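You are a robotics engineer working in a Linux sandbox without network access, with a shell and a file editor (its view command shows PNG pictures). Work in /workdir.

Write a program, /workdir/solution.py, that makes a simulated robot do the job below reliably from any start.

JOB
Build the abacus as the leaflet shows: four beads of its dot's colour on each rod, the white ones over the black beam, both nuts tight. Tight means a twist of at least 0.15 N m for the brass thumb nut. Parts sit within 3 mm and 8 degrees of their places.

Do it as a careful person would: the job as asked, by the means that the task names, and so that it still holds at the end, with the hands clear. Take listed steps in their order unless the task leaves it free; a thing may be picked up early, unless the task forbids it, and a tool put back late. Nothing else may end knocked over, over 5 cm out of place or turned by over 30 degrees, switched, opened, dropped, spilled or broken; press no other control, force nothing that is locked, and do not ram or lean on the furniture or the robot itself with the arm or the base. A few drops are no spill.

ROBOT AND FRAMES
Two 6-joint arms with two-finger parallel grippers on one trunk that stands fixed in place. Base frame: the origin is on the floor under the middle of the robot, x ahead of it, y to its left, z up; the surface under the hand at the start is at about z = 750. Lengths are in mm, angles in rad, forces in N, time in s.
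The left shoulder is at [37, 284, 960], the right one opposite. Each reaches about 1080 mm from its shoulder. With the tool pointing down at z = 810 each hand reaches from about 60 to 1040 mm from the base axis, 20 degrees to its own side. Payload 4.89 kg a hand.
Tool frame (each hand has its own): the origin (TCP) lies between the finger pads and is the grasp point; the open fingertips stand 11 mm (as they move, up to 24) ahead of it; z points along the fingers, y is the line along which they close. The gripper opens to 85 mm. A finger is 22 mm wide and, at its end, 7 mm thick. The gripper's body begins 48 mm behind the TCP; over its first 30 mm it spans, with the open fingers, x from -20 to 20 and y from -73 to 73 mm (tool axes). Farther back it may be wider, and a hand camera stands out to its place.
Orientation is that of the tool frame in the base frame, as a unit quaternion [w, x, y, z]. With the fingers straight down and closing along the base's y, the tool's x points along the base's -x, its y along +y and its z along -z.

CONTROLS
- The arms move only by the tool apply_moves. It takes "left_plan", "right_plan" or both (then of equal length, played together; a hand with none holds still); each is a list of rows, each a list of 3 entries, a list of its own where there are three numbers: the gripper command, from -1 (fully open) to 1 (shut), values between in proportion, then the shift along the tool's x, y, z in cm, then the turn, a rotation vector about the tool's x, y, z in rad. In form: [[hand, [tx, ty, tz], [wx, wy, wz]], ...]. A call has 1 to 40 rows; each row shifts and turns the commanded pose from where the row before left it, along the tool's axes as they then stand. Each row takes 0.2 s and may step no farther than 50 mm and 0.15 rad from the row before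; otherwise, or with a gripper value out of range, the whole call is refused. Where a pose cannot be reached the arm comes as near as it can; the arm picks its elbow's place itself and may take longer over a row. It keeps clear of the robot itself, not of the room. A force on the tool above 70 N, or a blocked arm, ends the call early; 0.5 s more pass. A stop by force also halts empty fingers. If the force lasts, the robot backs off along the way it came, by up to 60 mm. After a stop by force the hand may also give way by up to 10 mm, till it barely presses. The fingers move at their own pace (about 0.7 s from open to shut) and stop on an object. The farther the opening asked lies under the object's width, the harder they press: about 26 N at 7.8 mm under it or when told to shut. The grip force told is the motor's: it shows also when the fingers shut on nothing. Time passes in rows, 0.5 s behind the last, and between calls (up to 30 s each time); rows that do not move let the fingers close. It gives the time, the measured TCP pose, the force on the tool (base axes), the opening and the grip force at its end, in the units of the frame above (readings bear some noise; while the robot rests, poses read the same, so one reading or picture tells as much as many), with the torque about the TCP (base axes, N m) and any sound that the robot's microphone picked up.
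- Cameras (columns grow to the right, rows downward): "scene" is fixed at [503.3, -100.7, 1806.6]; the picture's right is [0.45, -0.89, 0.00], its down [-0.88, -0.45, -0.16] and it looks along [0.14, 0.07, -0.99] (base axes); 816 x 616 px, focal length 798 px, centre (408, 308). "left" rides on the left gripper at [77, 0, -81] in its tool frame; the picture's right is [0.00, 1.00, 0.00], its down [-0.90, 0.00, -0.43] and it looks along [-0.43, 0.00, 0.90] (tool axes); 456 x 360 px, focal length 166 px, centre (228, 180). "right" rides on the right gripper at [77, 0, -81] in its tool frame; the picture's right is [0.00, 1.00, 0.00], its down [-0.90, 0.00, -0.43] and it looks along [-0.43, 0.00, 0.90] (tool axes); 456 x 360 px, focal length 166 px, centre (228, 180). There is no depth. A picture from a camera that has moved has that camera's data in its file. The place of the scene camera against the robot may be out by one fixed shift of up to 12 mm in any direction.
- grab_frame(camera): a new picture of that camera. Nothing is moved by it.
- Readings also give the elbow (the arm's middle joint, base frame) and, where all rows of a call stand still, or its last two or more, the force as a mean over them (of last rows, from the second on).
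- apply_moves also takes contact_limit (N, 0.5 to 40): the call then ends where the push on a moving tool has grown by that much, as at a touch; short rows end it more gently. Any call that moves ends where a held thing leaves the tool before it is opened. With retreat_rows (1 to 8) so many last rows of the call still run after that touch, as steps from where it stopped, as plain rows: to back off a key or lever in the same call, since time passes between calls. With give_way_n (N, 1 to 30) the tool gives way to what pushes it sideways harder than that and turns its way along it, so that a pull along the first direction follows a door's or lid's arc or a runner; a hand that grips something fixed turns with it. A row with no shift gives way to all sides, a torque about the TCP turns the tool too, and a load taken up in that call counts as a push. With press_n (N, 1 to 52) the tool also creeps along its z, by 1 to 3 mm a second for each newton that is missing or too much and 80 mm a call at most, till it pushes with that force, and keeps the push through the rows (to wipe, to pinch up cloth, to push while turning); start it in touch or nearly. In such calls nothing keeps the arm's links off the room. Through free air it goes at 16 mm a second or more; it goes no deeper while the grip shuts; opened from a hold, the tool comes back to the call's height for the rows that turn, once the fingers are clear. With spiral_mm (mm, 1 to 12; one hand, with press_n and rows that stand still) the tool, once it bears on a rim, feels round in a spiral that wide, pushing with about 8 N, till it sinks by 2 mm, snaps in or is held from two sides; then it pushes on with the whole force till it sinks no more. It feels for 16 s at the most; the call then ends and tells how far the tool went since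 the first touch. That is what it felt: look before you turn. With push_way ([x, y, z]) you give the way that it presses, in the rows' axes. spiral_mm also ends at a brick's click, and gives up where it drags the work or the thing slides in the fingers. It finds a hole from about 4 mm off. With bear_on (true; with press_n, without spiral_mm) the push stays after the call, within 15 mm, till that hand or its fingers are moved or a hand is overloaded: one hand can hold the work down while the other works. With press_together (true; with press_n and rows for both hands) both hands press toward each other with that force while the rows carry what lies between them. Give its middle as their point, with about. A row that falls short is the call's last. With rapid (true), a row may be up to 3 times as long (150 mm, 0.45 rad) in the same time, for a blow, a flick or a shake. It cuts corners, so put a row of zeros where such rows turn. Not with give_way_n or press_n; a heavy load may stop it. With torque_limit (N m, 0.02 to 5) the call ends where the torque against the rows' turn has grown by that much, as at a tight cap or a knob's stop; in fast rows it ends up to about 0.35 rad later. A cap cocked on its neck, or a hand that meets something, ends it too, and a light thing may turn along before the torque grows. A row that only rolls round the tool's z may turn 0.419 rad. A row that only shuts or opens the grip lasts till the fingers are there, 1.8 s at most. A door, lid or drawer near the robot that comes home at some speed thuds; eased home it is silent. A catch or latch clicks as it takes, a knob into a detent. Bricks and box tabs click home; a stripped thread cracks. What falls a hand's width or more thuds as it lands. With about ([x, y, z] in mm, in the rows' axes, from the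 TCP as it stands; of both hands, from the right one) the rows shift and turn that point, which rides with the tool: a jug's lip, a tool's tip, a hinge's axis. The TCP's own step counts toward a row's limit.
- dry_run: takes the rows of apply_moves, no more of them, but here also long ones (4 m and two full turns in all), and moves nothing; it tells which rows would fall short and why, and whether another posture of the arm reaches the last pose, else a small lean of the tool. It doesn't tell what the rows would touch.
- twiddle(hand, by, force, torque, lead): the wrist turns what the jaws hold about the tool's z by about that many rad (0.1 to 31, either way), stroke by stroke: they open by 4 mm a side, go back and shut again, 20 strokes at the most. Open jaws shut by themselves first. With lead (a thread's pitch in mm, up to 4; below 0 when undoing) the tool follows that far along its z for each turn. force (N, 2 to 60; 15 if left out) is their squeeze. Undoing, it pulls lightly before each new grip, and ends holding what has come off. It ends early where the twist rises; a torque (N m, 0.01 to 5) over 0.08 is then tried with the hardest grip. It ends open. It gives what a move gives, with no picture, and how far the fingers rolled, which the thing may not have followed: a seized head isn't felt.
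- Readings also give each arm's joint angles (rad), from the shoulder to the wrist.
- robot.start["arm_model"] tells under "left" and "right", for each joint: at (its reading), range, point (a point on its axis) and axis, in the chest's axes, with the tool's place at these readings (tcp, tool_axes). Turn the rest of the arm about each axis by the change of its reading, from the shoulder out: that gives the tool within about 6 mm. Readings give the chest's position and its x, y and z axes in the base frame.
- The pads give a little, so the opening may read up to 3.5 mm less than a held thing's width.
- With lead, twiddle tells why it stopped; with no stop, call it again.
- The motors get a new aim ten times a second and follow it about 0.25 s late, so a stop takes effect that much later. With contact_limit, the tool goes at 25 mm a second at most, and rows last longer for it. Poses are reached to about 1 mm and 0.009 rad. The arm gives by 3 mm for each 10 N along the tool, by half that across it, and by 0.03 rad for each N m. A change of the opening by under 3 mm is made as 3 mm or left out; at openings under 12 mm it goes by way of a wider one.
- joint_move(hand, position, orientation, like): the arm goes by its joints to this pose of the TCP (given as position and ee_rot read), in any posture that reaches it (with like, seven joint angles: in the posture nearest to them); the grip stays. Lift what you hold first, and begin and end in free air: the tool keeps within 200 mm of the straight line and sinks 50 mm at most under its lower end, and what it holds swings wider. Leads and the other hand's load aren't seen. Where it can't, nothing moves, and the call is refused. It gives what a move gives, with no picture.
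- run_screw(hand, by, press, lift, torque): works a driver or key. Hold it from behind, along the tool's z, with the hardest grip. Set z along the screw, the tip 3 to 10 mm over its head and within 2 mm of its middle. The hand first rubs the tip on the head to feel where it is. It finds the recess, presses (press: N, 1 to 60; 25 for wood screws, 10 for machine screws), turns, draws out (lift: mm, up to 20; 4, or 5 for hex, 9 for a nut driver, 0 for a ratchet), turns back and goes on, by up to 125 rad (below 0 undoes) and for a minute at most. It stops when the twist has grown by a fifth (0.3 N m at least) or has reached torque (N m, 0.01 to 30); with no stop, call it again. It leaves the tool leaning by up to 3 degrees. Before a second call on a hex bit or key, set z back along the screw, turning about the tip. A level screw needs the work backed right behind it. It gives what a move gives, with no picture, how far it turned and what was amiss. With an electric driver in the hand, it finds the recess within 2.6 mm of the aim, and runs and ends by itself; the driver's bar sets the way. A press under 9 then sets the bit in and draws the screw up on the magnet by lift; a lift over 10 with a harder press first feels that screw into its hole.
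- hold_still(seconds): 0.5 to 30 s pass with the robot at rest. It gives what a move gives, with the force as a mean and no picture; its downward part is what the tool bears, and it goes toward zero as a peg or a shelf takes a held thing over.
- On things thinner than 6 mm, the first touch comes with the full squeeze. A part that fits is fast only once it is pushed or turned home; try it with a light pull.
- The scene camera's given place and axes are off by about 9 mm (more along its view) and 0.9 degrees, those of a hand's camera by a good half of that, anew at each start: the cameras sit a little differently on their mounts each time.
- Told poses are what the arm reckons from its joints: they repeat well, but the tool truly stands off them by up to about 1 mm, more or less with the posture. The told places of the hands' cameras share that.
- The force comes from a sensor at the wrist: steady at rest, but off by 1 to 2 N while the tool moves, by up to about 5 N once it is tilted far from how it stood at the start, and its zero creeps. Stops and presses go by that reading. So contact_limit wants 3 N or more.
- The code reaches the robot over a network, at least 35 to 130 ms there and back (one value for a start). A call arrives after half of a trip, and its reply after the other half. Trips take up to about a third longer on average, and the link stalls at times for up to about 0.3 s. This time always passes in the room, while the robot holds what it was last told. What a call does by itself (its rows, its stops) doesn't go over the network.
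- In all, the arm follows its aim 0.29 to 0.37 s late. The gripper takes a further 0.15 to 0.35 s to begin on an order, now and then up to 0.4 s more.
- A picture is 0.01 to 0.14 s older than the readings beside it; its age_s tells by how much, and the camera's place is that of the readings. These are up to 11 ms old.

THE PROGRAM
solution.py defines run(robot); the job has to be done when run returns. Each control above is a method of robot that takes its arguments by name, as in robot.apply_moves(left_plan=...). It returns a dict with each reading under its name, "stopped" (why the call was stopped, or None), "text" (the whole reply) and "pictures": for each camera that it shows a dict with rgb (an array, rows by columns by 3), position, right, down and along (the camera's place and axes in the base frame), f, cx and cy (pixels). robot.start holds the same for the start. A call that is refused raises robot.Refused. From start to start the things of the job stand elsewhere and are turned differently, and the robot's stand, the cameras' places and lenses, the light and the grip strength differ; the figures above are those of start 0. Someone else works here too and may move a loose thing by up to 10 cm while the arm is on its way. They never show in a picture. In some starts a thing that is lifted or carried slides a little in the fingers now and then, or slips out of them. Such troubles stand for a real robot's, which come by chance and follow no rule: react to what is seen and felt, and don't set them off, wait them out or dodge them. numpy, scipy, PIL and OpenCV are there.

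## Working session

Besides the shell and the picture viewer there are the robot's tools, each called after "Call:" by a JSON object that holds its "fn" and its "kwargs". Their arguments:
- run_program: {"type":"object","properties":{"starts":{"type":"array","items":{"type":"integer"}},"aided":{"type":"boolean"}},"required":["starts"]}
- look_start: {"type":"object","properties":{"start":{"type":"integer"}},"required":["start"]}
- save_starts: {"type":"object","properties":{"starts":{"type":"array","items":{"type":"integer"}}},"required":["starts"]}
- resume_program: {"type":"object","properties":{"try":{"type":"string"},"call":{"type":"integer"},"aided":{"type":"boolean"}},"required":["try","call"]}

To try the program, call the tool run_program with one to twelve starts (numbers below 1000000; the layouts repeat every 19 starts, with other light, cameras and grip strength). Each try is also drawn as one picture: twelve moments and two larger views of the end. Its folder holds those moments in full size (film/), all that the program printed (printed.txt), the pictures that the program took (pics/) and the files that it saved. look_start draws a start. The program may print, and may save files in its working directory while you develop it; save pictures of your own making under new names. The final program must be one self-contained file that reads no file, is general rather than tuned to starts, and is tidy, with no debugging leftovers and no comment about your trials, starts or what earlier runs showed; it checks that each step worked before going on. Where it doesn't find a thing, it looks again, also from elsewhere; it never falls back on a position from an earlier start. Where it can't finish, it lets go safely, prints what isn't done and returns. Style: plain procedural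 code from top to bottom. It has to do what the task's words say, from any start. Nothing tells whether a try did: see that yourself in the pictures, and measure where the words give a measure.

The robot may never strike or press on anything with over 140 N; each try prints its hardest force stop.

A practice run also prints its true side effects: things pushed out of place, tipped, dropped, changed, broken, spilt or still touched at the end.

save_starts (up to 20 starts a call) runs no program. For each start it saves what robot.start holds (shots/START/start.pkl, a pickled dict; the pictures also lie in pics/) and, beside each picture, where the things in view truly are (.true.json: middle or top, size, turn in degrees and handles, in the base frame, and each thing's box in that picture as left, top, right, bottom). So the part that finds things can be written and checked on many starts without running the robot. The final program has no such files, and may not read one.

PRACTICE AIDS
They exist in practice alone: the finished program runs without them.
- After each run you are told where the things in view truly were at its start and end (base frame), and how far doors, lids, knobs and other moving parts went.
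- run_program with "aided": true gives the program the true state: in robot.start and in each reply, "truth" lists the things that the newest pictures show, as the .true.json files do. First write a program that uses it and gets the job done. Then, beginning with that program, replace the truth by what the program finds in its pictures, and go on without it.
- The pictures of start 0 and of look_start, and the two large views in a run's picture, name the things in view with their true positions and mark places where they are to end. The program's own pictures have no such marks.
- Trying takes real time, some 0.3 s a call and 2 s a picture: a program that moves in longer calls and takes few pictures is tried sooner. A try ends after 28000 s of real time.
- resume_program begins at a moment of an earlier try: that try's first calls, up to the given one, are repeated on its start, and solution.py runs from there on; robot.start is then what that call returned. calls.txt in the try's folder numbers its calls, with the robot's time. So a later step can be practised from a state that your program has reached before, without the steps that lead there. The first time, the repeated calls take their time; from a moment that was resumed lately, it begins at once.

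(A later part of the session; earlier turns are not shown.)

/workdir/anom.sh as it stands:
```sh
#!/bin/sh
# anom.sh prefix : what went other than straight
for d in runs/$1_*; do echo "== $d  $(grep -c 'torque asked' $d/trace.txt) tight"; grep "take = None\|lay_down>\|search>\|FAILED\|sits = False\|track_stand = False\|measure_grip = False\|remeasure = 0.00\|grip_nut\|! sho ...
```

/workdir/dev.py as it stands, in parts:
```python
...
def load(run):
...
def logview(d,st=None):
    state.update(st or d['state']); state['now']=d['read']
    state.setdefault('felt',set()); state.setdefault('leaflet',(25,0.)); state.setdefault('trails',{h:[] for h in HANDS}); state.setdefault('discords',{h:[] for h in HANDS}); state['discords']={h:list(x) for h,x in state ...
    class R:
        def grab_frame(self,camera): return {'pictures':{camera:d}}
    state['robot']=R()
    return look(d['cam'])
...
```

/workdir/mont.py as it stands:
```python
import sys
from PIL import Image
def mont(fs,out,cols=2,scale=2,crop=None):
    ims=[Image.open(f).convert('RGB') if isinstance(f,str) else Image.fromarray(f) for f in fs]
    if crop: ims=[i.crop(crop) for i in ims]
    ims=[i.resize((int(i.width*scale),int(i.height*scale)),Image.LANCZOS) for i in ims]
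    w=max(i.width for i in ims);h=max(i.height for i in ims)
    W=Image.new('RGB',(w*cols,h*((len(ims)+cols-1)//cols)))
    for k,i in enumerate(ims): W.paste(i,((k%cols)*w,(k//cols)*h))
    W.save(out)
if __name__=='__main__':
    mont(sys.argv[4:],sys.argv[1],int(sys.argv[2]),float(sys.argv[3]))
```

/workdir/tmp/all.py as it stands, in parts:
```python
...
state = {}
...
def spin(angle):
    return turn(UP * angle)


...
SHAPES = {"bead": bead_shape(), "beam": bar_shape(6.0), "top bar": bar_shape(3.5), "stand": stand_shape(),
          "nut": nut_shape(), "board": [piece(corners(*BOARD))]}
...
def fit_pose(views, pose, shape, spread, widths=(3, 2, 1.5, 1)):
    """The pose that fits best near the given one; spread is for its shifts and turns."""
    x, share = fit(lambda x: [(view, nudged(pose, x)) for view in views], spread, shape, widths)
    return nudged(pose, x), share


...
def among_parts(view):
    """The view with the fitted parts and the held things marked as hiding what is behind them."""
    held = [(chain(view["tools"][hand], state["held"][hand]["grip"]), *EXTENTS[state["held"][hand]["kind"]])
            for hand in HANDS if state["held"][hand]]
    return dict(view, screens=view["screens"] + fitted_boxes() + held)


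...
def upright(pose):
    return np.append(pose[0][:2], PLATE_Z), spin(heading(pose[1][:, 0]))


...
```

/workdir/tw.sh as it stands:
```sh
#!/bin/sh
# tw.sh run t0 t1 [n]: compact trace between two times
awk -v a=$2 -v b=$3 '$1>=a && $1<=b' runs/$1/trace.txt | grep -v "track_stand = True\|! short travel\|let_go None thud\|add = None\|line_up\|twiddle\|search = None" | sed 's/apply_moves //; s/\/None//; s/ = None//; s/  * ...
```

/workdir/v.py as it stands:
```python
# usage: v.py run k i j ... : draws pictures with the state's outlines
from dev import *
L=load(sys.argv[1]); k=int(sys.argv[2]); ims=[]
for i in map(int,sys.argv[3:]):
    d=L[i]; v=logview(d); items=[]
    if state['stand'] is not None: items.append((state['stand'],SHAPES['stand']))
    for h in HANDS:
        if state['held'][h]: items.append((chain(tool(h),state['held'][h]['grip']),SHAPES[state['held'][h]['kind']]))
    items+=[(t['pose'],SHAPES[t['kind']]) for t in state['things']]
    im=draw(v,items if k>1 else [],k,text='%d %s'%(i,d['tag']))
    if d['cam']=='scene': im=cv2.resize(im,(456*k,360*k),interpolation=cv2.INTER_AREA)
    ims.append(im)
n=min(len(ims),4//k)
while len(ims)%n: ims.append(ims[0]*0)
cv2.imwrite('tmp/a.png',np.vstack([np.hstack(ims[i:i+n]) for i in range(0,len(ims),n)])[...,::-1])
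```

Call:
{"fn": "run_program", "kwargs": {"starts": [83,137,157,143,153,147,130,125,152,134]}}

```text
start 83: the program ran to its end; ended at 1282 s after 560 calls; force stops 0; side effects: none; picture: runs/032_start83/film.png
truly, at the start (base frame, mm): red abacus bead middle [530.0, 204.0, 762.0], turned 66.0 degrees; yellow abacus bead middle [765.0, 31.0, 767.0], turned 149.0 degrees; blue abacus bead middle [653.0, 248.0, 758.0], turned 54.0 degrees; red abacus bead middle [691.0, 59.0, 767.0], turned 2.0 degrees; yellow abacus bead middle [543.0, -76.0, 767.0], turned 77.0 degrees; blue abacus bead middle [686.0, -59.0, 767.0], turned -143.0 degrees; red abacus bead middle [751.0, 136.0, 767.0], turned -94.0 degrees; yellow abacus bead middle [592.0, -86.0, 767.0], turned -132.0 degrees; blue abacus bead middle [684.0, 106.0, 767.0], turned -15.0 degrees; red abacus bead middle [552.0, 118.0, 767.0], turned 89.0 degrees; yellow abacus bead middle [685.0, -199.0, 767.0], turned -131.0 degrees; blue abacus bead middle [636.0, -241.0, 767.0], turned -171.0 degrees; white abacus bead middle [671.0, 5.0, 767.0], turned 76.0 degrees; white abacus bead middle [832.0, -57.0, 767.0], turned -70.0 degrees; white abacus bead middle [854.0, 51.0, 767.0], turned 135.0 degrees; black abacus beam middle [770.0, -298.0, 771.0], turned -2.0 degrees
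truly, at the end (base frame, mm): red abacus bead middle [765.0, -77.0, 833.0], turned -161.0 degrees; yellow abacus bead middle [763.0, -123.0, 785.0], turned -141.0 degrees; blue abacus bead middle [761.0, -168.0, 785.0], turned 26.0 degrees; red abacus bead middle [765.0, -78.0, 801.0], turned 47.0 degrees; yellow abacus bead middle [762.0, -122.0, 833.0], turned 49.0 degrees; blue abacus bead middle [761.0, -167.0, 817.0], turned -170.0 degrees; red abacus bead middle [765.0, -77.0, 817.0], turned -57.0 degrees; yellow abacus bead middle [762.0, -122.0, 817.0], turned -132.0 degrees; blue abacus bead middle [761.0, -167.0, 801.0], turned -110.0 degrees; red abacus bead middle [765.0, -77.0, 785.0], turned 56.0 degrees; yellow abacus bead middle [763.0, -123.0, 801.0], turned -161.0 degrees; blue abacus bead middle [761.0, -167.0, 833.0], turned -127.0 degrees; white abacus bead middle [765.0, -77.0, 877.0], turned 111.0 degrees; white abacus bead middle [762.0, -167.0, 877.0], turned 113.0 degrees; white abacus bead middle [763.0, -122.0, 877.0], turned 133.0 degrees; black abacus beam middle [762.0, -122.0, 863.0], turned 88.0 degrees
The abacus is built and both nuts are tight.
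real 2924

start 137: the program ran to its end; ended at 1521 s after 645 calls; force stops 0; side effects: none; picture: runs/032_start137/film.png
truly, at the start (base frame, mm): red abacus bead middle [670.0, 333.0, 762.0], turned -59.0 degrees; yellow abacus bead middle [928.0, 228.0, 767.0], turned 83.0 degrees; blue abacus bead middle [758.0, 361.0, 761.0], turned 50.0 degrees; red abacus bead middle [834.0, 96.0, 767.0], turned -126.0 degrees; yellow abacus bead middle [673.0, 176.0, 761.0], turned -100.0 degrees; blue abacus bead middle [760.0, 61.0, 767.0], turned -90.0 degrees; red abacus bead middle [873.0, 427.0, 758.0], turned -99.0 degrees; yellow abacus bead middle [731.0, 201.0, 767.0], turned 50.0 degrees; blue abacus bead middle [688.0, 248.0, 767.0], turned 83.0 degrees; red abacus bead middle [723.0, 130.0, 767.0], turned -123.0 degrees; yellow abacus bead middle [673.0, 44.0, 761.0], turned 101.0 degrees; blue abacus bead middle [713.0, -23.0, 767.0], turned -7.0 degrees; white abacus bead middle [804.0, 18.0, 767.0], turned -51.0 degrees; white abacus bead middle [921.0, 312.0, 767.0], turned -90.0 degrees; white abacus bead middle [973.0, 176.0, 767.0], turned 83.0 degrees; black abacus beam middle [895.0, -146.0, 772.0], turned 8.0 degrees
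truly, at the end (base frame, mm): red abacus bead middle [797.0, 65.0, 833.0], turned -21.0 degrees; yellow abacus bead middle [807.0, 21.0, 801.0], turned 60.0 degrees; blue abacus bead middle [817.0, -23.0, 833.0], turned -128.0 degrees; red abacus bead middle [797.0, 65.0, 785.0], turned -89.0 degrees; yellow abacus bead middle [807.0, 21.0, 817.0], turned 20.0 degrees; blue abacus bead middle [817.0, -23.0, 801.0], turned -77.0 degrees; red abacus bead middle [798.0, 65.0, 817.0], turned -119.0 degrees; yellow abacus bead middle [807.0, 21.0, 785.0], turned 68.0 degrees; blue abacus bead middle [817.0, -23.0, 785.0], turned 91.0 degrees; red abacus bead middle [797.0, 65.0, 801.0], turned -113.0 degrees; yellow abacus bead middle [807.0, 21.0, 833.0], turned -136.0 degrees; blue abacus bead middle [817.0, -23.0, 817.0], turned -12.0 degrees; white abacus bead middle [797.0, 64.0, 877.0], turned -25.0 degrees; white abacus bead middle [808.0, 21.0, 877.0], turned -93.0 degrees; white abacus bead middle [817.0, -23.0, 877.0], turned 90.0 degrees; black abacus beam middle [808.0, 20.0, 863.0], turned -78.0 degrees
The abacus is built and both nuts are tight.
real 3707

start 157: the program ran to its end; ended at 1450 s after 646 calls; force stops 0; side effects: none; picture: runs/032_start157/film.png
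truly, at the start (base frame, mm): red abacus bead middle [637.0, 184.0, 767.0], turned 98.0 degrees; yellow abacus bead middle [870.0, 102.0, 767.0], turned -90.0 degrees; blue abacus bead middle [691.0, 262.0, 758.0], turned -171.0 degrees; red abacus bead middle [771.0, -76.0, 767.0], turned 67.0 degrees; yellow abacus bead middle [689.0, 100.0, 767.0], turned -90.0 degrees; blue abacus bead middle [749.0, -15.0, 767.0], turned -19.0 degrees; red abacus bead middle [639.0, 236.0, 758.0], turned -152.0 degrees; yellow abacus bead middle [837.0, 31.0, 767.0], turned 104.0 degrees; blue abacus bead middle [637.0, 57.0, 767.0], turned 92.0 degrees; red abacus bead middle [663.0, -180.0, 767.0], turned -137.0 degrees; yellow abacus bead middle [656.0, -32.0, 767.0], turned 59.0 degrees; blue abacus bead middle [627.0, -117.0, 762.0], turned -60.0 degrees; white abacus bead middle [742.0, 98.0, 767.0], turned 131.0 degrees; white abacus bead middle [944.0, 18.0, 767.0], turned 98.0 degrees; white abacus bead middle [946.0, -30.0, 767.0], turned -27.0 degrees; black abacus beam middle [854.0, -288.0, 772.0], turned 176.0 degrees
truly, at the end (base frame, mm): red abacus bead middle [800.0, -51.0, 833.0], turned 148.0 degrees; yellow abacus bead middle [796.0, -96.0, 817.0], turned -101.0 degrees; blue abacus bead middle [793.0, -142.0, 801.0], turned -29.0 degrees; red abacus bead middle [799.0, -51.0, 785.0], turned 94.0 degrees; yellow abacus bead middle [796.0, -96.0, 833.0], turned -94.0 degrees; blue abacus bead middle [792.0, -141.0, 817.0], turned 10.0 degrees; red abacus bead middle [799.0, -51.0, 817.0], turned 99.0 degrees; yellow abacus bead middle [796.0, -96.0, 785.0], turned 93.0 degrees; blue abacus bead middle [793.0, -141.0, 785.0], turned 139.0 degrees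; red abacus bead middle [800.0, -52.0, 801.0], turned -104.0 degrees; yellow abacus bead middle [796.0, -97.0, 801.0], turned 65.0 degrees; blue abacus bead middle [793.0, -142.0, 833.0], turned -136.0 degrees; white abacus bead middle [799.0, -51.0, 877.0], turned 106.0 degrees; white abacus bead middle [796.0, -96.0, 877.0], turned 108.0 degrees; white abacus bead middle [793.0, -141.0, 877.0], turned -73.0 degrees; black abacus beam middle [797.0, -97.0, 863.0], turned -94.0 degrees
The abacus is built and both nuts are tight.
real 3346

start 143: the program ran to its end; ended at 1291 s after 544 calls; force stops 0; side effects: none; picture: runs/032_start143/film.png
truly, at the start (base frame, mm): red abacus bead middle [624.0, 269.0, 758.0], turned 165.0 degrees; yellow abacus bead middle [856.0, 38.0, 767.0], turned -163.0 degrees; blue abacus bead middle [631.0, 213.0, 767.0], turned -91.0 degrees; red abacus bead middle [681.0, -25.0, 767.0], turned 49.0 degrees; yellow abacus bead middle [567.0, -22.0, 767.0], turned 117.0 degrees; blue abacus bead middle [706.0, 74.0, 767.0], turned -124.0 degrees; red abacus bead middle [617.0, 318.0, 758.0], turned 77.0 degrees; yellow abacus bead middle [556.0, -133.0, 767.0], turned -163.0 degrees; blue abacus bead middle [552.0, -90.0, 767.0], turned 1.0 degrees; red abacus bead middle [538.0, 134.0, 767.0], turned -146.0 degrees; yellow abacus bead middle [646.0, -167.0, 767.0], turned 8.0 degrees; blue abacus bead middle [542.0, 48.0, 767.0], turned 90.0 degrees; white abacus bead middle [649.0, 95.0, 767.0], turned -90.0 degrees; white abacus bead middle [771.0, 212.0, 767.0], turned -90.0 degrees; white abacus bead middle [787.0, 85.0, 767.0], turned 100.0 degrees; black abacus beam middle [720.0, -255.0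, 772.0], turned 0.0 degrees
truly, at the end (base frame, mm): red abacus bead middle [761.0, -26.0, 817.0], turned -121.0 degrees; yellow abacus bead middle [761.0, -70.0, 833.0], turned -177.0 degrees; blue abacus bead middle [761.0, -115.0, 801.0], turned -81.0 degrees; red abacus bead middle [760.0, -26.0, 785.0], turned 28.0 degrees; yellow abacus bead middle [761.0, -70.0, 801.0], turned 113.0 degrees; blue abacus bead middle [760.0, -115.0, 833.0], turned -106.0 degrees; red abacus bead middle [761.0, -25.0, 833.0], turned 29.0 degrees; yellow abacus bead middle [761.0, -70.0, 785.0], turned -112.0 degrees; blue abacus bead middle [761.0, -116.0, 817.0], turned -46.0 degrees; red abacus bead middle [761.0, -25.0, 801.0], turned -123.0 degrees; yellow abacus bead middle [761.0, -70.0, 817.0], turned 18.0 degrees; blue abacus bead middle [761.0, -115.0, 785.0], turned 121.0 degrees; white abacus bead middle [761.0, -26.0, 877.0], turned -60.0 degrees; white abacus bead middle [761.0, -70.0, 877.0], turned -90.0 degrees; white abacus bead middle [761.0, -115.0, 877.0], turned 147.0 degrees; black abacus beam middle [760.0, -70.0, 863.0], turned 90.0 degrees
The abacus is built and both nuts are tight.
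real 2860

start 153: the program ran to its end; ended at 1277 s after 577 calls; force stops 0; side effects: none; picture: runs/032_start153/film.png
truly, at the start (base frame, mm): red abacus bead middle [814.0, 288.0, 758.0], turned 94.0 degrees; yellow abacus bead middle [957.0, 51.0, 767.0], turned 133.0 degrees; blue abacus bead middle [746.0, 235.0, 758.0], turned -83.0 degrees; red abacus bead middle [810.0, 43.0, 767.0], turned -90.0 degrees; yellow abacus bead middle [701.0, 93.0, 767.0], turned -59.0 degrees; blue abacus bead middle [764.0, -28.0, 767.0], turned 1.0 degrees; red abacus bead middle [624.0, 160.0, 761.0], turned 28.0 degrees; yellow abacus bead middle [642.0, -33.0, 767.0], turned 55.0 degrees; blue abacus bead middle [638.0, 64.0, 767.0], turned 77.0 degrees; red abacus bead middle [698.0, -131.0, 767.0], turned -138.0 degrees; yellow abacus bead middle [726.0, -184.0, 767.0], turned -147.0 degrees; blue abacus bead middle [691.0, 45.0, 767.0], turned -90.0 degrees; white abacus bead middle [749.0, 45.0, 767.0], turned -90.0 degrees; white abacus bead middle [860.0, 119.0, 767.0], turned -112.0 degrees; white abacus bead middle [870.0, 174.0, 767.0], turned 166.0 degrees; black abacus beam middle [820.0, -305.0, 772.0], turned 0.0 degrees
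truly, at the end (base frame, mm): red abacus bead middle [800.0, -46.0, 817.0], turned 100.0 degrees; yellow abacus bead middle [800.0, -91.0, 833.0], turned 79.0 degrees; blue abacus bead middle [797.0, -136.0, 785.0], turned -1.0 degrees; red abacus bead middle [801.0, -45.0, 785.0], turned -120.0 degrees; yellow abacus bead middle [800.0, -91.0, 801.0], turned -111.0 degrees; blue abacus bead middle [797.0, -136.0, 801.0], turned -1.0 degrees; red abacus bead middle [801.0, -46.0, 833.0], turned 108.0 degrees; yellow abacus bead middle [800.0, -91.0, 817.0], turned 61.0 degrees; blue abacus bead middle [798.0, -136.0, 833.0], turned 39.0 degrees; red abacus bead middle [800.0, -46.0, 801.0], turned -148.0 degrees; yellow abacus bead middle [799.0, -91.0, 785.0], turned -174.0 degrees; blue abacus bead middle [797.0, -135.0, 817.0], turned -62.0 degrees; white abacus bead middle [800.0, -46.0, 877.0], turned -68.0 degrees; white abacus bead middle [798.0, -135.0, 877.0], turned -117.0 degrees; white abacus bead middle [799.0, -90.0, 877.0], turned -86.0 degrees; black abacus beam middle [799.0, -91.0, 863.0], turned 88.0 degrees
The abacus is built and both nuts are tight.
real 3163

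start 147: the program ran to its end; ended at 1259 s after 559 calls; force stops 0; side effects: none; picture: runs/032_start147/film.png
truly, at the start (base frame, mm): red abacus bead middle [775.0, 339.0, 758.0], turned -162.0 degrees; yellow abacus bead middle [821.0, 178.0, 767.0], turned -44.0 degrees; blue abacus bead middle [722.0, 366.0, 758.0], turned 31.0 degrees; red abacus bead middle [664.0, 112.0, 767.0], turned -160.0 degrees; yellow abacus bead middle [625.0, 214.0, 767.0], turned -72.0 degrees; blue abacus bead middle [668.0, 56.0, 767.0], turned 149.0 degrees; red abacus bead middle [742.0, 418.0, 758.0], turned 151.0 degrees; yellow abacus bead middle [656.0, -14.0, 767.0], turned -55.0 degrees; blue abacus bead middle [603.0, 165.0, 767.0], turned 121.0 degrees; red abacus bead middle [728.0, -45.0, 767.0], turned 66.0 degrees; yellow abacus bead middle [690.0, -147.0, 767.0], turned 118.0 degrees; blue abacus bead middle [604.0, -2.0, 767.0], turned 163.0 degrees; white abacus bead middle [734.0, 55.0, 767.0], turned 31.0 degrees; white abacus bead middle [821.0, 262.0, 767.0], turned -90.0 degrees; white abacus bead middle [877.0, 133.0, 767.0], turned 139.0 degrees; black abacus beam middle [770.0, -205.0, 772.0], turned 0.0 degrees
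truly, at the end (base frame, mm): red abacus bead middle [814.0, 24.0, 833.0], turned 160.0 degrees; yellow abacus bead middle [813.0, -20.0, 801.0], turned -44.0 degrees; blue abacus bead middle [814.0, -66.0, 785.0], turned 145.0 degrees; red abacus bead middle [815.0, 25.0, 785.0], turned 163.0 degrees; yellow abacus bead middle [814.0, -20.0, 785.0], turned -62.0 degrees; blue abacus bead middle [813.0, -66.0, 833.0], turned -71.0 degrees; red abacus bead middle [815.0, 25.0, 801.0], turned -152.0 degrees; yellow abacus bead middle [814.0, -20.0, 817.0], turned -76.0 degrees; blue abacus bead middle [813.0, -66.0, 801.0], turned -140.0 degrees; red abacus bead middle [814.0, 25.0, 817.0], turned 20.0 degrees; yellow abacus bead middle [813.0, -20.0, 833.0], turned 169.0 degrees; blue abacus bead middle [813.0, -66.0, 817.0], turned 175.0 degrees; white abacus bead middle [813.0, 24.0, 877.0], turned 30.0 degrees; white abacus bead middle [813.0, -21.0, 877.0], turned -90.0 degrees; white abacus bead middle [812.0, -65.0, 877.0], turned 120.0 degrees; black abacus beam middle [813.0, -21.0, 863.0], turned -90.0 degrees
The abacus is built and both nuts are tight.
real 3111

start 130: the program ran to its end; ended at 1265 s after 561 calls; force stops 0; side effects: none; picture: runs/032_start130/film.png
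truly, at the start (base frame, mm): red abacus bead middle [536.0, 400.0, 758.0], turned -107.0 degrees; yellow abacus bead middle [792.0, 104.0, 767.0], turned 26.0 degrees; blue abacus bead middle [490.0, 300.0, 767.0], turned 152.0 degrees; red abacus bead middle [582.0, 116.0, 767.0], turned -6.0 degrees; yellow abacus bead middle [511.0, 242.0, 767.0], turned 24.0 degrees; blue abacus bead middle [605.0, 191.0, 767.0], turned -81.0 degrees; red abacus bead middle [679.0, 452.0, 758.0], turned -38.0 degrees; yellow abacus bead middle [676.0, 263.0, 767.0], turned -146.0 degrees; blue abacus bead middle [474.0, 186.0, 761.0], turned -55.0 degrees; red abacus bead middle [503.0, 129.0, 767.0], turned -134.0 degrees; yellow abacus bead middle [520.0, -53.0, 767.0], turned -112.0 degrees; blue abacus bead middle [604.0, -38.0, 767.0], turned -168.0 degrees; white abacus bead middle [627.0, 18.0, 767.0], turned 57.0 degrees; white abacus bead middle [725.0, 252.0, 767.0], turned 91.0 degrees; white abacus bead middle [769.0, 186.0, 767.0], turned 125.0 degrees; black abacus beam middle [670.0, -155.0, 772.0], turned 0.0 degrees
truly, at the end (base frame, mm): red abacus bead middle [711.0, 74.0, 833.0], turned -154.0 degrees; yellow abacus bead middle [710.0, 30.0, 833.0], turned 61.0 degrees; blue abacus bead middle [710.0, -15.0, 817.0], turned 125.0 degrees; red abacus bead middle [710.0, 74.0, 801.0], turned -22.0 degrees; yellow abacus bead middle [711.0, 30.0, 785.0], turned 7.0 degrees; blue abacus bead middle [709.0, -15.0, 801.0], turned -22.0 degrees; red abacus bead middle [711.0, 74.0, 817.0], turned -23.0 degrees; yellow abacus bead middle [710.0, 30.0, 817.0], turned -158.0 degrees; blue abacus bead middle [710.0, -16.0, 833.0], turned -3.0 degrees; red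 abacus bead middle [710.0, 74.0, 785.0], turned -138.0 degrees; yellow abacus bead middle [710.0, 29.0, 801.0], turned -76.0 degrees; blue abacus bead middle [710.0, -15.0, 785.0], turned 158.0 degrees; white abacus bead middle [710.0, 74.0, 877.0], turned 69.0 degrees; white abacus bead middle [709.0, -16.0, 877.0], turned 112.0 degrees; white abacus bead middle [710.0, 29.0, 877.0], turned 113.0 degrees; black abacus beam middle [710.0, 30.0, 863.0], turned 89.0 degrees
The abacus is built and both nuts are tight.
real 2881

start 125: the program ran to its end; ended at 1330 s after 579 calls; force stops 0; side effects: none; picture: runs/032_start125/film.png
truly, at the start (base frame, mm): red abacus bead middle [741.0, 478.0, 758.0], turned 58.0 degrees; yellow abacus bead middle [957.0, 163.0, 767.0], turned 7.0 degrees; blue abacus bead middle [672.0, 368.0, 767.0], turned 160.0 degrees; red abacus bead middle [778.0, 290.0, 767.0], turned 85.0 degrees; yellow abacus bead middle [689.0, 300.0, 767.0], turned -90.0 degrees; blue abacus bead middle [787.0, 166.0, 767.0], turned -50.0 degrees; red abacus bead middle [816.0, 463.0, 758.0], turned -50.0 degrees; yellow abacus bead middle [825.0, 291.0, 767.0], turned 155.0 degrees; blue abacus bead middle [665.0, 182.0, 767.0], turned -47.0 degrees; red abacus bead middle [687.0, 249.0, 767.0], turned 70.0 degrees; yellow abacus bead middle [653.0, 9.0, 767.0], turned -104.0 degrees; blue abacus bead middle [627.0, 269.0, 762.0], turned -150.0 degrees; white abacus bead middle [750.0, 245.0, 767.0], turned -90.0 degrees; white abacus bead middle [950.0, 225.0, 767.0], turned -71.0 degrees; white abacus bead middle [869.0, 245.0, 767.0], turned -90.0 degrees; black abacus beam middle [820.0, -105.0, 772.0],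 turned 0.0 degrees
truly, at the end (base frame, mm): red abacus bead middle [768.0, 110.0, 833.0], turned 127.0 degrees; yellow abacus bead middle [780.0, 67.0, 833.0], turned 33.0 degrees; blue abacus bead middle [792.0, 24.0, 801.0], turned 162.0 degrees; red abacus bead middle [767.0, 109.0, 785.0], turned 46.0 degrees; yellow abacus bead middle [780.0, 67.0, 801.0], turned -114.0 degrees; blue abacus bead middle [793.0, 23.0, 785.0], turned -55.0 degrees; red abacus bead middle [767.0, 110.0, 801.0], turned -87.0 degrees; yellow abacus bead middle [781.0, 67.0, 785.0], turned 173.0 degrees; blue abacus bead middle [792.0, 24.0, 817.0], turned -32.0 degrees; red abacus bead middle [768.0, 110.0, 817.0], turned 95.0 degrees; yellow abacus bead middle [780.0, 66.0, 817.0], turned -102.0 degrees; blue abacus bead middle [792.0, 23.0, 833.0], turned -39.0 degrees; white abacus bead middle [768.0, 110.0, 877.0], turned -164.0 degrees; white abacus bead middle [793.0, 24.0, 877.0], turned -67.0 degrees; white abacus bead middle [780.0, 67.0, 877.0], turned -88.0 degrees; black abacus beam middle [779.0, 67.0, 863.0], turned -74.0 degrees
The abacus is built and both nuts are tight.
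real 3083

start 152: the program ran to its end; ended at 1258 s after 592 calls; force stops 0; side effects: none; picture: runs/032_start152/film.png
truly, at the start (base frame, mm): red abacus bead middle [715.0, 230.0, 767.0], turned 116.0 degrees; yellow abacus bead middle [853.0, -26.0, 767.0], turned 165.0 degrees; blue abacus bead middle [706.0, 309.0, 758.0], turned -115.0 degrees; red abacus bead middle [650.0, 23.0, 767.0], turned 180.0 degrees; yellow abacus bead middle [616.0, 168.0, 767.0], turned 163.0 degrees; blue abacus bead middle [677.0, -50.0, 767.0], turned 0.0 degrees; red abacus bead middle [577.0, 299.0, 758.0], turned 48.0 degrees; yellow abacus bead middle [710.0, 152.0, 767.0], turned -90.0 degrees; blue abacus bead middle [677.0, -123.0, 767.0], turned -105.0 degrees; red abacus bead middle [582.0, 97.0, 767.0], turned -113.0 degrees; yellow abacus bead middle [564.0, -226.0, 767.0], turned 34.0 degrees; blue abacus bead middle [556.0, -37.0, 767.0], turned -155.0 degrees; white abacus bead middle [622.0, -63.0, 767.0], turned -170.0 degrees; white abacus bead middle [755.0, 138.0, 767.0], turned 81.0 degrees; white abacus bead middle [789.0, 84.0, 767.0], turned -32.0 degrees; black abacus beam middle [720.0, -255.0, 772.0], turned 0.0 degrees
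truly, at the end (base frame, mm): red abacus bead middle [762.0, -25.0, 817.0], turned 156.0 degrees; yellow abacus bead middle [761.0, -69.0, 833.0], turned -135.0 degrees; blue abacus bead middle [761.0, -114.0, 785.0], turned -109.0 degrees; red abacus bead middle [761.0, -24.0, 801.0], turned 148.0 degrees; yellow abacus bead middle [762.0, -70.0, 785.0], turned 159.0 degrees; blue abacus bead middle [760.0, -114.0, 833.0], turned 40.0 degrees; red abacus bead middle [762.0, -25.0, 833.0], turned 85.0 degrees; yellow abacus bead middle [761.0, -69.0, 817.0], turned -89.0 degrees; blue abacus bead middle [760.0, -114.0, 817.0], turned -113.0 degrees; red abacus bead middle [762.0, -24.0, 785.0], turned -68.0 degrees; yellow abacus bead middle [761.0, -70.0, 801.0], turned 44.0 degrees; blue abacus bead middle [760.0, -114.0, 801.0], turned -175.0 degrees; white abacus bead middle [761.0, -24.0, 877.0], turned 164.0 degrees; white abacus bead middle [761.0, -70.0, 877.0], turned 65.0 degrees; white abacus bead middle [760.0, -115.0, 877.0], turned 25.0 degrees; black abacus beam middle [760.0, -69.0, 863.0], turned -91.0 degrees
The abacus is built and both nuts are tight.
real 2934

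start 134: the program ran to its end; ended at 1335 s after 581 calls; force stops 0; side effects: none; picture: runs/032_start134/film.png
truly, at the start (base frame, mm): red abacus bead middle [814.0, 287.0, 758.0], turned 94.0 degrees; yellow abacus bead middle [957.0, 51.0, 767.0], turned 133.0 degrees; blue abacus bead middle [746.0, 235.0, 758.0], turned -83.0 degrees; red abacus bead middle [810.0, 43.0, 767.0], turned -90.0 degrees; yellow abacus bead middle [701.0, 93.0, 767.0], turned -59.0 degrees; blue abacus bead middle [764.0, -28.0, 767.0], turned 1.0 degrees; red abacus bead middle [624.0, 160.0, 761.0], turned 28.0 degrees; yellow abacus bead middle [642.0, -33.0, 767.0], turned 55.0 degrees; blue abacus bead middle [638.0, 64.0, 767.0], turned 77.0 degrees; red abacus bead middle [698.0, -131.0, 767.0], turned -138.0 degrees; yellow abacus bead middle [726.0, -184.0, 767.0], turned -147.0 degrees; blue abacus bead middle [691.0, 45.0, 767.0], turned -90.0 degrees; white abacus bead middle [749.0, 45.0, 767.0], turned -90.0 degrees; white abacus bead middle [860.0, 119.0, 767.0], turned -112.0 degrees; white abacus bead middle [870.0, 174.0, 767.0], turned 166.0 degrees; black abacus beam middle [820.0, -305.0, 772.0], turned 0.0 degrees
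truly, at the end (base frame, mm): red abacus bead middle [805.0, -46.0, 801.0], turned -120.0 degrees; yellow abacus bead middle [805.0, -90.0, 833.0], turned 131.0 degrees; blue abacus bead middle [803.0, -136.0, 785.0], turned -85.0 degrees; red abacus bead middle [805.0, -45.0, 785.0], turned -53.0 degrees; yellow abacus bead middle [805.0, -91.0, 785.0], turned -118.0 degrees; blue abacus bead middle [804.0, -136.0, 833.0], turned 3.0 degrees; red abacus bead middle [806.0, -46.0, 833.0], turned -64.0 degrees; yellow abacus bead middle [804.0, -91.0, 817.0], turned 78.0 degrees; blue abacus bead middle [803.0, -136.0, 801.0], turned 16.0 degrees; red abacus bead middle [806.0, -46.0, 817.0], turned -148.0 degrees; yellow abacus bead middle [804.0, -90.0, 801.0], turned -166.0 degrees; blue abacus bead middle [804.0, -136.0, 817.0], turned -122.0 degrees; white abacus bead middle [805.0, -45.0, 877.0], turned -92.0 degrees; white abacus bead middle [803.0, -135.0, 877.0], turned -118.0 degrees; white abacus bead middle [804.0, -90.0, 877.0], turned 155.0 degrees; black abacus beam middle [804.0, -90.0, 863.0], turned 89.0 degrees
The abacus is built and both nuts are tight.
real 3023
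```

```bash
cd /workdir; ./anom.sh 032 110 | grep -v "lay_down>" | head -60; for r in runs/032_*; do echo -n "$r "; python3 - $r <<'E'
import sys,re
t=open(sys.argv[1]+'/trace.txt').read()
f=lambda p:min(map(float,re.findall(p,t)))
print('sits bead %.2f'%min(float(a)+float(b) for a,b in re.findall(r'sits = True z(?:8|24|40|56) sh ([\d.]+).*tint ([\d.]+)',t)),
 'white %.2f'%f(r'sits = True z100 sh ([\d.]+)'),'beam %.2f'%f(r'sits = True z86 sh ([\d.]+)'),'top %.2f'%f(r'sits = True z130 sh ([\d.]+)'),'nut %.2f'%f(r'sits = True z146 sh ([\d.]+)'),
 'track %.2f'%f(r'track_stand = True .* sh ([\d.]+)'),'grip %.2f'%f(r'measure_grip = True .* sh ([\d.]+)'))
E
done; python3 -c "
import glob
from mont import mont
fs=[sorted(glob.glob(d+'/pics/*.png'))[-1] for d in sorted(glob.glob('runs/032_*'))]
mont(fs,'tmp/a.png',4,1.5,(70,30,390,270))"
```

```text
== runs/032_start125  2 tight
 215 c137 p34 remeasure = 0.00 bead/red@[777.9 289.3 767. ] t0 s1.25 last 0.01
 215 c137 p34 take = None 
== runs/032_start130  2 tight
 580 c355 p75 ! travel stopped in row 7 (right hand): the held thing left the tool None [614.1, 39.7, 947.5] F
 582 c355 p75 travel FAILED aim right [614.1 39.7 947.79] [709.15 -14.96 946.88]
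 585 c358 p76 sits = False z100 sh 0.20 [0.11 -0.08 1.39] tint -0.22
 587 c360 p77 sits = False z100 sh 0.12 [0.06 0.02 0.44] tint 0.25
 595 c363 p78 sits = False z100 sh 0.13 [0.08 -0.12 1.12] tint -0.24
 597 c365 p79 sits = False z100 sh 0.11 [-0.06 0.11 -0.98] tint 0.13
== runs/032_start134  2 tight
 106 c63 p22 remeasure = 0.00 bead/blue@[638.1 64.6 767. ] t0 s1.28 last 0.11
 106 c63 p22 take = None 
== runs/032_start137  2 tight
== runs/032_start143  2 tight
 120 c68 p22 remeasure = 0.00 bead/blue@[631.2 213.3 767. ] t0 s1.26 last 0.00
 120 c68 p22 take = None 
== runs/032_start147  2 tight
 90 c51 p18 take = None 
== runs/032_start152  2 tight
== runs/032_start153  2 tight
== runs/032_start157  2 tight
 810 c469 p91 ! travel stopped in row 4 (left hand): the held thing left the tool None [737.2, 15.7, 830.1] F 
 811 c469 p91 travel FAILED aim left [737.2 15.7 827.99] [805.01 -50.7 947.69]
 815 c472 p92 sits = False z100 sh 0.08 [-0.02 -0.03 -0.31] tint 0.08
 817 c474 p93 sits = False z100 sh 0.09 [0.15 0.08 0.79] tint 0.09
 826 c478 p94 sits = False z100 sh 0.13 [-0.1 -0.1 -1.21] tint 0.10
 828 c480 p95 sits = False z100 sh 0.11 [0.09 -0.04 0.44] tint 0.09
== runs/032_start83  2 tight
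 722 c432 p89 track_stand = False [758.91 -124.64 776.88] -0.0023 sh 0.40
 735 c438 p92 track_stand = False [759.74 -122.9 776.91] -0.0014 sh 0.43
 750 c444 p95 track_stand = False [759.64 -122.42 777.11] -0.0066 sh 0.15
runs/032_start125 sits bead 1.35 white 0.73 beam 0.65 top 0.83 nut 0.70 track 0.59 grip 0.60
runs/032_start130 sits bead 1.37 white 0.74 beam 0.69 top 0.80 nut 0.67 track 0.64 grip 0.56
runs/032_start134 sits bead 1.38 white 0.73 beam 0.67 top 0.80 nut 0.69 track 0.62 grip 0.60
runs/032_start137 sits bead 1.24 white 0.65 beam 0.73 top 0.86 nut 0.62 track 0.59 grip 0.51
runs/032_start143 sits bead 1.03 white 0.75 beam 0.68 top 0.76 nut 0.39 track 0.47 grip 0.59
runs/032_start147 sits bead 1.25 white 0.78 beam 0.64 top 0.72 nut 0.56 track 0.55 grip 0.62
runs/032_start152 sits bead 1.32 white 0.72 beam 0.60 top 0.74 nut 0.61 track 0.48 grip 0.56
runs/032_start153 sits bead 1.49 white 0.79 beam 0.71 top 0.82 nut 0.58 track 0.64 grip 0.62
runs/032_start157 sits bead 1.27 white 0.64 beam 0.64 top 0.77 nut 0.51 track 0.47 grip 0.50
runs/032_start83 sits bead 1.19 white 0.74 beam 0.61 top 0.69 nut 0.61 track 0.45 grip 0.56
```

View /workdir/tmp/a.png

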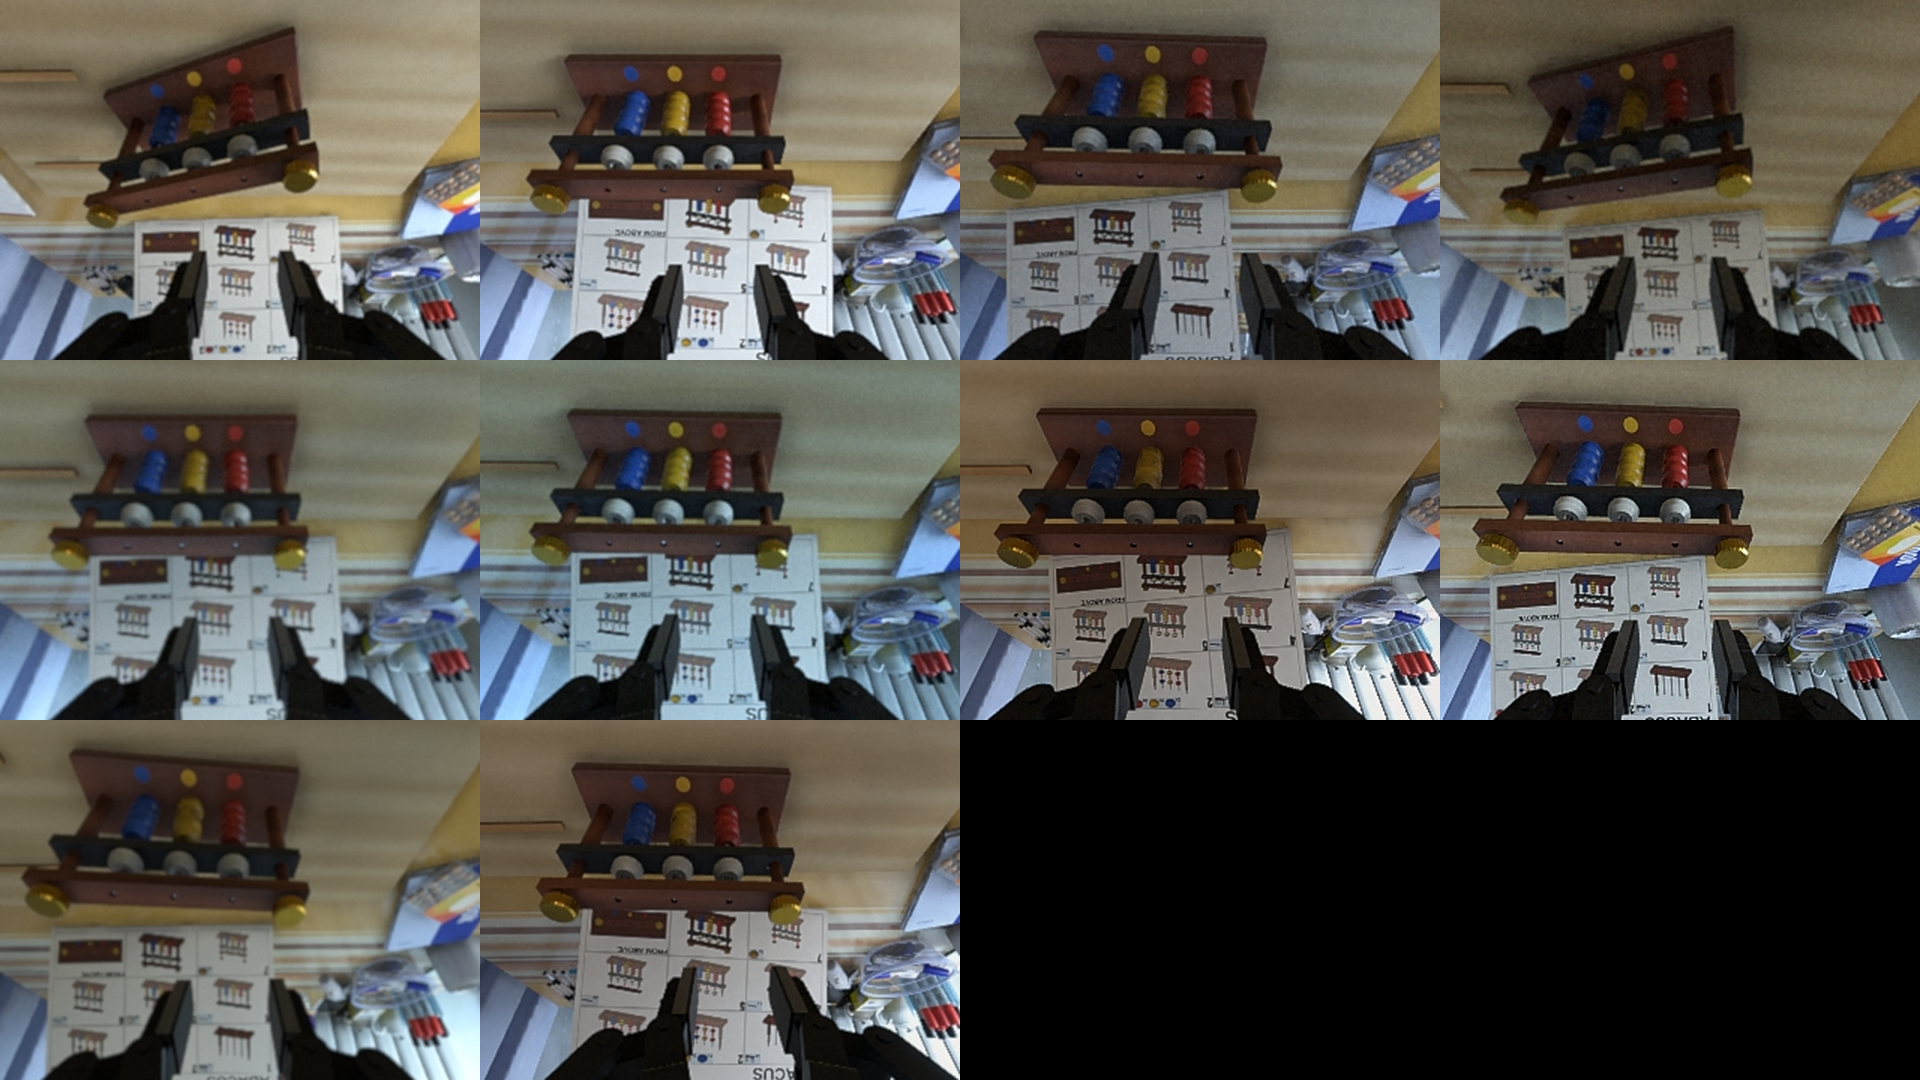

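```bash
cd /workdir; ./tw.sh 032_start83 700 790 30 | cut -c1-110; cat > t42.py <<'E'
from dev import *
rng=np.random.default_rng(0)
for run in sys.argv[1:]:
    L=load(run); good=[];bad=[];ratio=[]
    for i,d in enumerate(L[:-1]):
        if d['tag'].split('<')[0] not in('aim','hold_post') and d['tag']!='view_from<check': continue
        v=logview(d)
        f=lambda p,w:fit_pose([among_parts(v)],upright(p),SHAPES['stand'],(8,8,.3,1e-4,1e-4,.1),w)
        true,s=f(state['stand'],(3,2,1.5,1)); good.append((s,i,d['cam'],d['tag'][:9]))
        for k in range(5):
            a=rng.uniform(0,6.28); r=rng.uniform(8,100)
            sh=np.array([np.cos(a),np.sin(a),0])*r if k else true[1][:,1]*rng.choice([-45,45,20,-20])
            st=(true[0]+sh,spin(rng.normal()*.05*(k>1))@true[1]); keep=state['stand']; state['stand']=st
            for w in((3,2,1.5,1),(8,6,4,3,2,1.5,1)):
                p,s2=f(st,w)
                if np.linalg.norm(p[0]-true[0])>1.5: bad.append((s2,s))
            state['stand']=keep
    g=sorted(good); b=np.array(bad)
    print(run,'good',[('%.2f'%x[0],)+x[1:] for x in g[:3]],'med %.2f'%np.median([x[0] for x in g]),'bad',np.sort(b[:,0])[-5:],len(b),flush=True)
E
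(python3 t42.py 032_start83 032_start143 032_start153 > tmp/r1.txt 2>&1 & python3 t42.py 032_start157 032_start152 032_start130 > tmp/r2.txt 2>&1; wait); cat tmp/r1.txt tmp/r2.txt
```

```text
 701 c421 p87 remeasure = 0.56 top bar@[689.1 -438.2 765.4] t1 s1.12 last 0.59
 713 c428 p87 take = right right [-0.22 0. 19.49] lean -0.1 roll 0.0 gap 24.1 R[-1. -1. 56.]
 722 c432 p89 measure_grip = True right [-0.23 0.28 19.41] lean -0.2 roll -3.1 gap 24.1 sh 0.67
 722 c432 p89 track_stand = False [758.91 -124.64 776.88] -0.0023 sh 0.40
 735 c438 p92 measure_grip = True right [-0.38 0.16 19.57] lean -0.1 roll -3.1 gap 24.1 sh 0.66
 735 c438 p92 track_stand = False [759.74 -122.9 776.91] -0.0014 sh 0.43
 750 c444 p95 measure_grip = True right [-0.32 -0.05 19.67] lean -0.1 roll -4.5 gap 24.1 sh 0.65
 750 c444 p95 track_stand = False [759.64 -122.42 777.11] -0.0066 sh 0.15
 762 c450 p98 measure_grip = True right [-0.79 -0. 19.81] lean -0.2 roll -3.0 gap 24.1 sh 0.70
 780 c458 p99 sits = True z130 sh 0.69 [0.5 0. 0.53]
 780 c458 p99 add> ('nut', -88.0, 146.0)
 780 c458 p99 take> nut@[522.2 -212.6 760. ] t0 s1.07 ('nut', None) ('nut', -88.0, 146.0) 0
 785 c461 p100 remeasure = 0.65 nut@[523. -212.4 760. ] t0 s1.07 last 0.53
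 788 c463 p101 remeasure = 0.49 nut@[525.6 -213.1 763. ] t26 s1.07 last 0.48

032_start83 good [('0.34', 88, 'right', 'aim<threa'), ('0.36', 89, 'right', 'aim<threa'), ('0.38', 92, 'right', 'aim<threa')] med 0.69 bad [0.51 0.56 0.62 0.62 0.67] 490
032_start143 good [('0.49', 89, 'right', 'aim<threa'), ('0.54', 71, 'right', 'aim<threa'), ('0.58', 72, 'right', 'aim<threa')] med 0.70 bad [0.44 0.44 0.47 0.63 0.63] 416
032_start153 good [('0.67', 89, 'right', 'aim<threa'), ('0.68', 65, 'left', 'aim<threa'), ('0.71', 90, 'right', 'aim<threa')] med 0.78 bad [0.51 0.51 0.52 0.54 0.55] 427
032_start157 good [('0.40', 103, 'right', 'aim<threa'), ('0.49', 78, 'right', 'aim<threa'), ('0.51', 104, 'right', 'aim<threa')] med 0.71 bad [0.46 0.46 0.46 0.51 0.58] 487
032_start152 good [('0.48', 90, 'right', 'aim<threa'), ('0.52', 69, 'right', 'aim<threa'), ('0.59', 89, 'right', 'aim<threa')] med 0.77 bad [0.48 0.48 0.48 0.5  0.5 ] 446
032_start130 good [('0.65', 72, 'right', 'aim<threa'), ('0.67', 71, 'right', 'aim<threa'), ('0.68', 99, 'right', 'aim<threa')] med 0.75 bad [0.5  0.51 0.57 0.61 0.62] 469
```

```bash
cd /workdir; python3 - <<'E'
s=open('t42.py').read()
s=s.replace("bad.append((s2,s))","bad.append((s2,s)); s2>0.45 and print('   ',run[-3:],i,d['tag'][:9],len(state['fitted']),'start',(st[0]-true[0])[:2].round(),'err',(p[0]-true[0])[:2].round(1),'%.2f vs %.2f'%(s2,s),len(w))")
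open('t42.py','w').write(s)
E
(python3 t42.py 032_start83 032_start143 > tmp/r1.txt 2>&1 & python3 t42.py 032_start153 032_start130 > tmp/r2.txt 2>&1; wait); cat tmp/r1.txt tmp/r2.txt | grep -v "^032" | head -50; python3 v.py 032_start83 2 88 89 94 95
```

```text
    t83 59 aim<threa 10 start [-0. 45.] err [-0.2 44.9] 0.51 vs 0.75 4
    t83 59 aim<threa 10 start [-0. 45.] err [-0.2 44.9] 0.51 vs 0.75 7
    t83 84 aim<threa 15 start [ 0. 45.] err [ 0.1 44.9] 0.46 vs 0.65 4
    t83 84 aim<threa 15 start [ 0. 45.] err [ 0.  44.9] 0.46 vs 0.65 7
    t83 94 aim<threa 16 start [-38.  20.] err [-37.1  18. ] 0.62 vs 0.42 4
    t83 94 aim<threa 16 start [-38.  20.] err [-37.1  18. ] 0.62 vs 0.42 7
    t83 97 aim<threa 16 start [-28.   6.] err [-33.7   7.1] 0.56 vs 0.60 7
    t83 98 aim<threa 16 start [72. 35.] err [62.1 34.3] 0.67 vs 0.48 4
    t83 110 aim<aim_n 18 start [-0. 45.] err [-0.2 44.9] 0.47 vs 0.87 4
    t83 110 aim<aim_n 18 start [-0. 45.] err [-0.2 44.9] 0.47 vs 0.87 7
    t83 110 aim<aim_n 18 start [ -1. -51.] err [  0.3 -45.1] 0.45 vs 0.87 4
    t83 110 aim<aim_n 18 start [ -1. -51.] err [  0.3 -45. ] 0.46 vs 0.87 7
    t83 111 hold_post 18 start [  0. -20.] err [13.  -9.5] 0.45 vs 0.65 7
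    t83 111 hold_post 18 start [  6. -15.] err [15.2 -0.1] 0.49 vs 0.65 7
    t83 112 aim<aim_n 18 start [-0. 45.] err [-0.3 44.9] 0.47 vs 0.81 4
    t83 112 aim<aim_n 18 start [-0. 45.] err [-0.3 44.9] 0.47 vs 0.81 7
    143 88 aim<threa 16 start [-42.  -4.] err [-37.3  -1.2] 0.63 vs 0.61 4
    143 88 aim<threa 16 start [-42.  -4.] err [-37.3  -1.2] 0.63 vs 0.61 7
    143 93 aim<aim_n 17 start [-12. -40.] err [  0.1 -44.7] 0.47 vs 0.80 7
    153 19 aim<threa 0 start [-0. 45.] err [-0.3 45.2] 0.85 vs 0.79 4
    153 19 aim<threa 0 start [-0. 45.] err [-0.3 45.2] 0.85 vs 0.79 7
    153 35 aim<threa 4 start [ -0. -45.] err [ -0.1 -45.1] 0.53 vs 0.78 4
    153 35 aim<threa 4 start [ -0. -45.] err [ -0.1 -45.1] 0.53 vs 0.78 7
    153 55 aim<threa 9 start [  0. -45.] err [  0.2 -45.3] 0.46 vs 0.78 4
    153 55 aim<threa 9 start [  0. -45.] err [  0.2 -45.3] 0.46 vs 0.78 7
    153 65 aim<threa 11 start [ -0. -45.] err [ -0.2 -44.8] 0.50 vs 0.68 4
    153 65 aim<threa 11 start [ -0. -45.] err [ -0.2 -44.8] 0.50 vs 0.68 7
    153 68 hold_post 12 start [33. 89.] err [12.5 56.6] 0.51 vs 0.77 7
    153 81 aim<threa 14 start [ 1. 45.] err [ 1.1 46.2] 0.59 vs 0.85 4
    153 81 aim<threa 14 start [ 1. 45.] err [ 1.2 50.8] 0.56 vs 0.85 7
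    153 81 aim<threa 14 start [-7. 41.] err [ 1.1 46.3] 0.56 vs 0.85 7
    153 94 aim<aim_n 17 start [ -1. -45.] err [ -1.  -44.6] 0.47 vs 0.84 4
    153 94 aim<aim_n 17 start [ -1. -45.] err [ -1.  -44.6] 0.48 vs 0.84 7
    153 95 hold_post 17 start [ -0. -20.] err [  0.4 -15.4] 0.47 vs 0.77 4
    153 104 aim<aim_n 18 start [-12.  43.] err [ 1.2 44.9] 0.55 vs 0.84 7
    153 105 hold_post 18 start [10.  4.] err [ 2.8 -0.2] 0.61 vs 0.75 4
    153 106 aim<aim_n 18 start [ 1. 45.] err [ 1.3 44.9] 0.51 vs 0.82 4
    153 106 aim<aim_n 18 start [ 1. 45.] err [ 1.3 44.9] 0.50 vs 0.82 7
    130 94 aim<threa 15 start [ 2. -8.] err [-1.8  0.5] 0.48 vs 0.75 7
    130 103 aim<aim_n 17 start [  0. -45.] err [  0.  -44.8] 0.46 vs 0.82 4
    130 103 aim<aim_n 17 start [  0. -45.] err [  0.  -44.8] 0.46 vs 0.82 7
    130 104 hold_post 17 start [ -0. -45.] err [  0.3 -34.8] 0.49 vs 0.73 4
    130 104 hold_post 17 start [ -0. -45.] err [  0.4 -34.8] 0.49 vs 0.73 7
    130 104 hold_post 17 start [-12. -40.] err [  0.3 -34.7] 0.49 vs 0.73 7
    130 105 aim<aim_n 17 start [-0. 45.] err [ 0.  45.2] 0.46 vs 0.74 4
    130 105 aim<aim_n 17 start [-0. 45.] err [ 0.  45.2] 0.46 vs 0.74 7
    130 109 aim<aim_n 18 start [ 0. 45.] err [ 0.1 44.9] 0.47 vs 0.84 4
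    130 109 aim<aim_n 18 start [ 0. 45.] err [ 0.1 45. ] 0.47 vs 0.84 7
    130 110 hold_post 18 start [-0. 20.] err [ 0.1 32.5] 0.49 vs 0.82 4
    130 110 hold_post 18 start [-0. 20.] err [ 8.7 42.5] 0.46 vs 0.82 7
```

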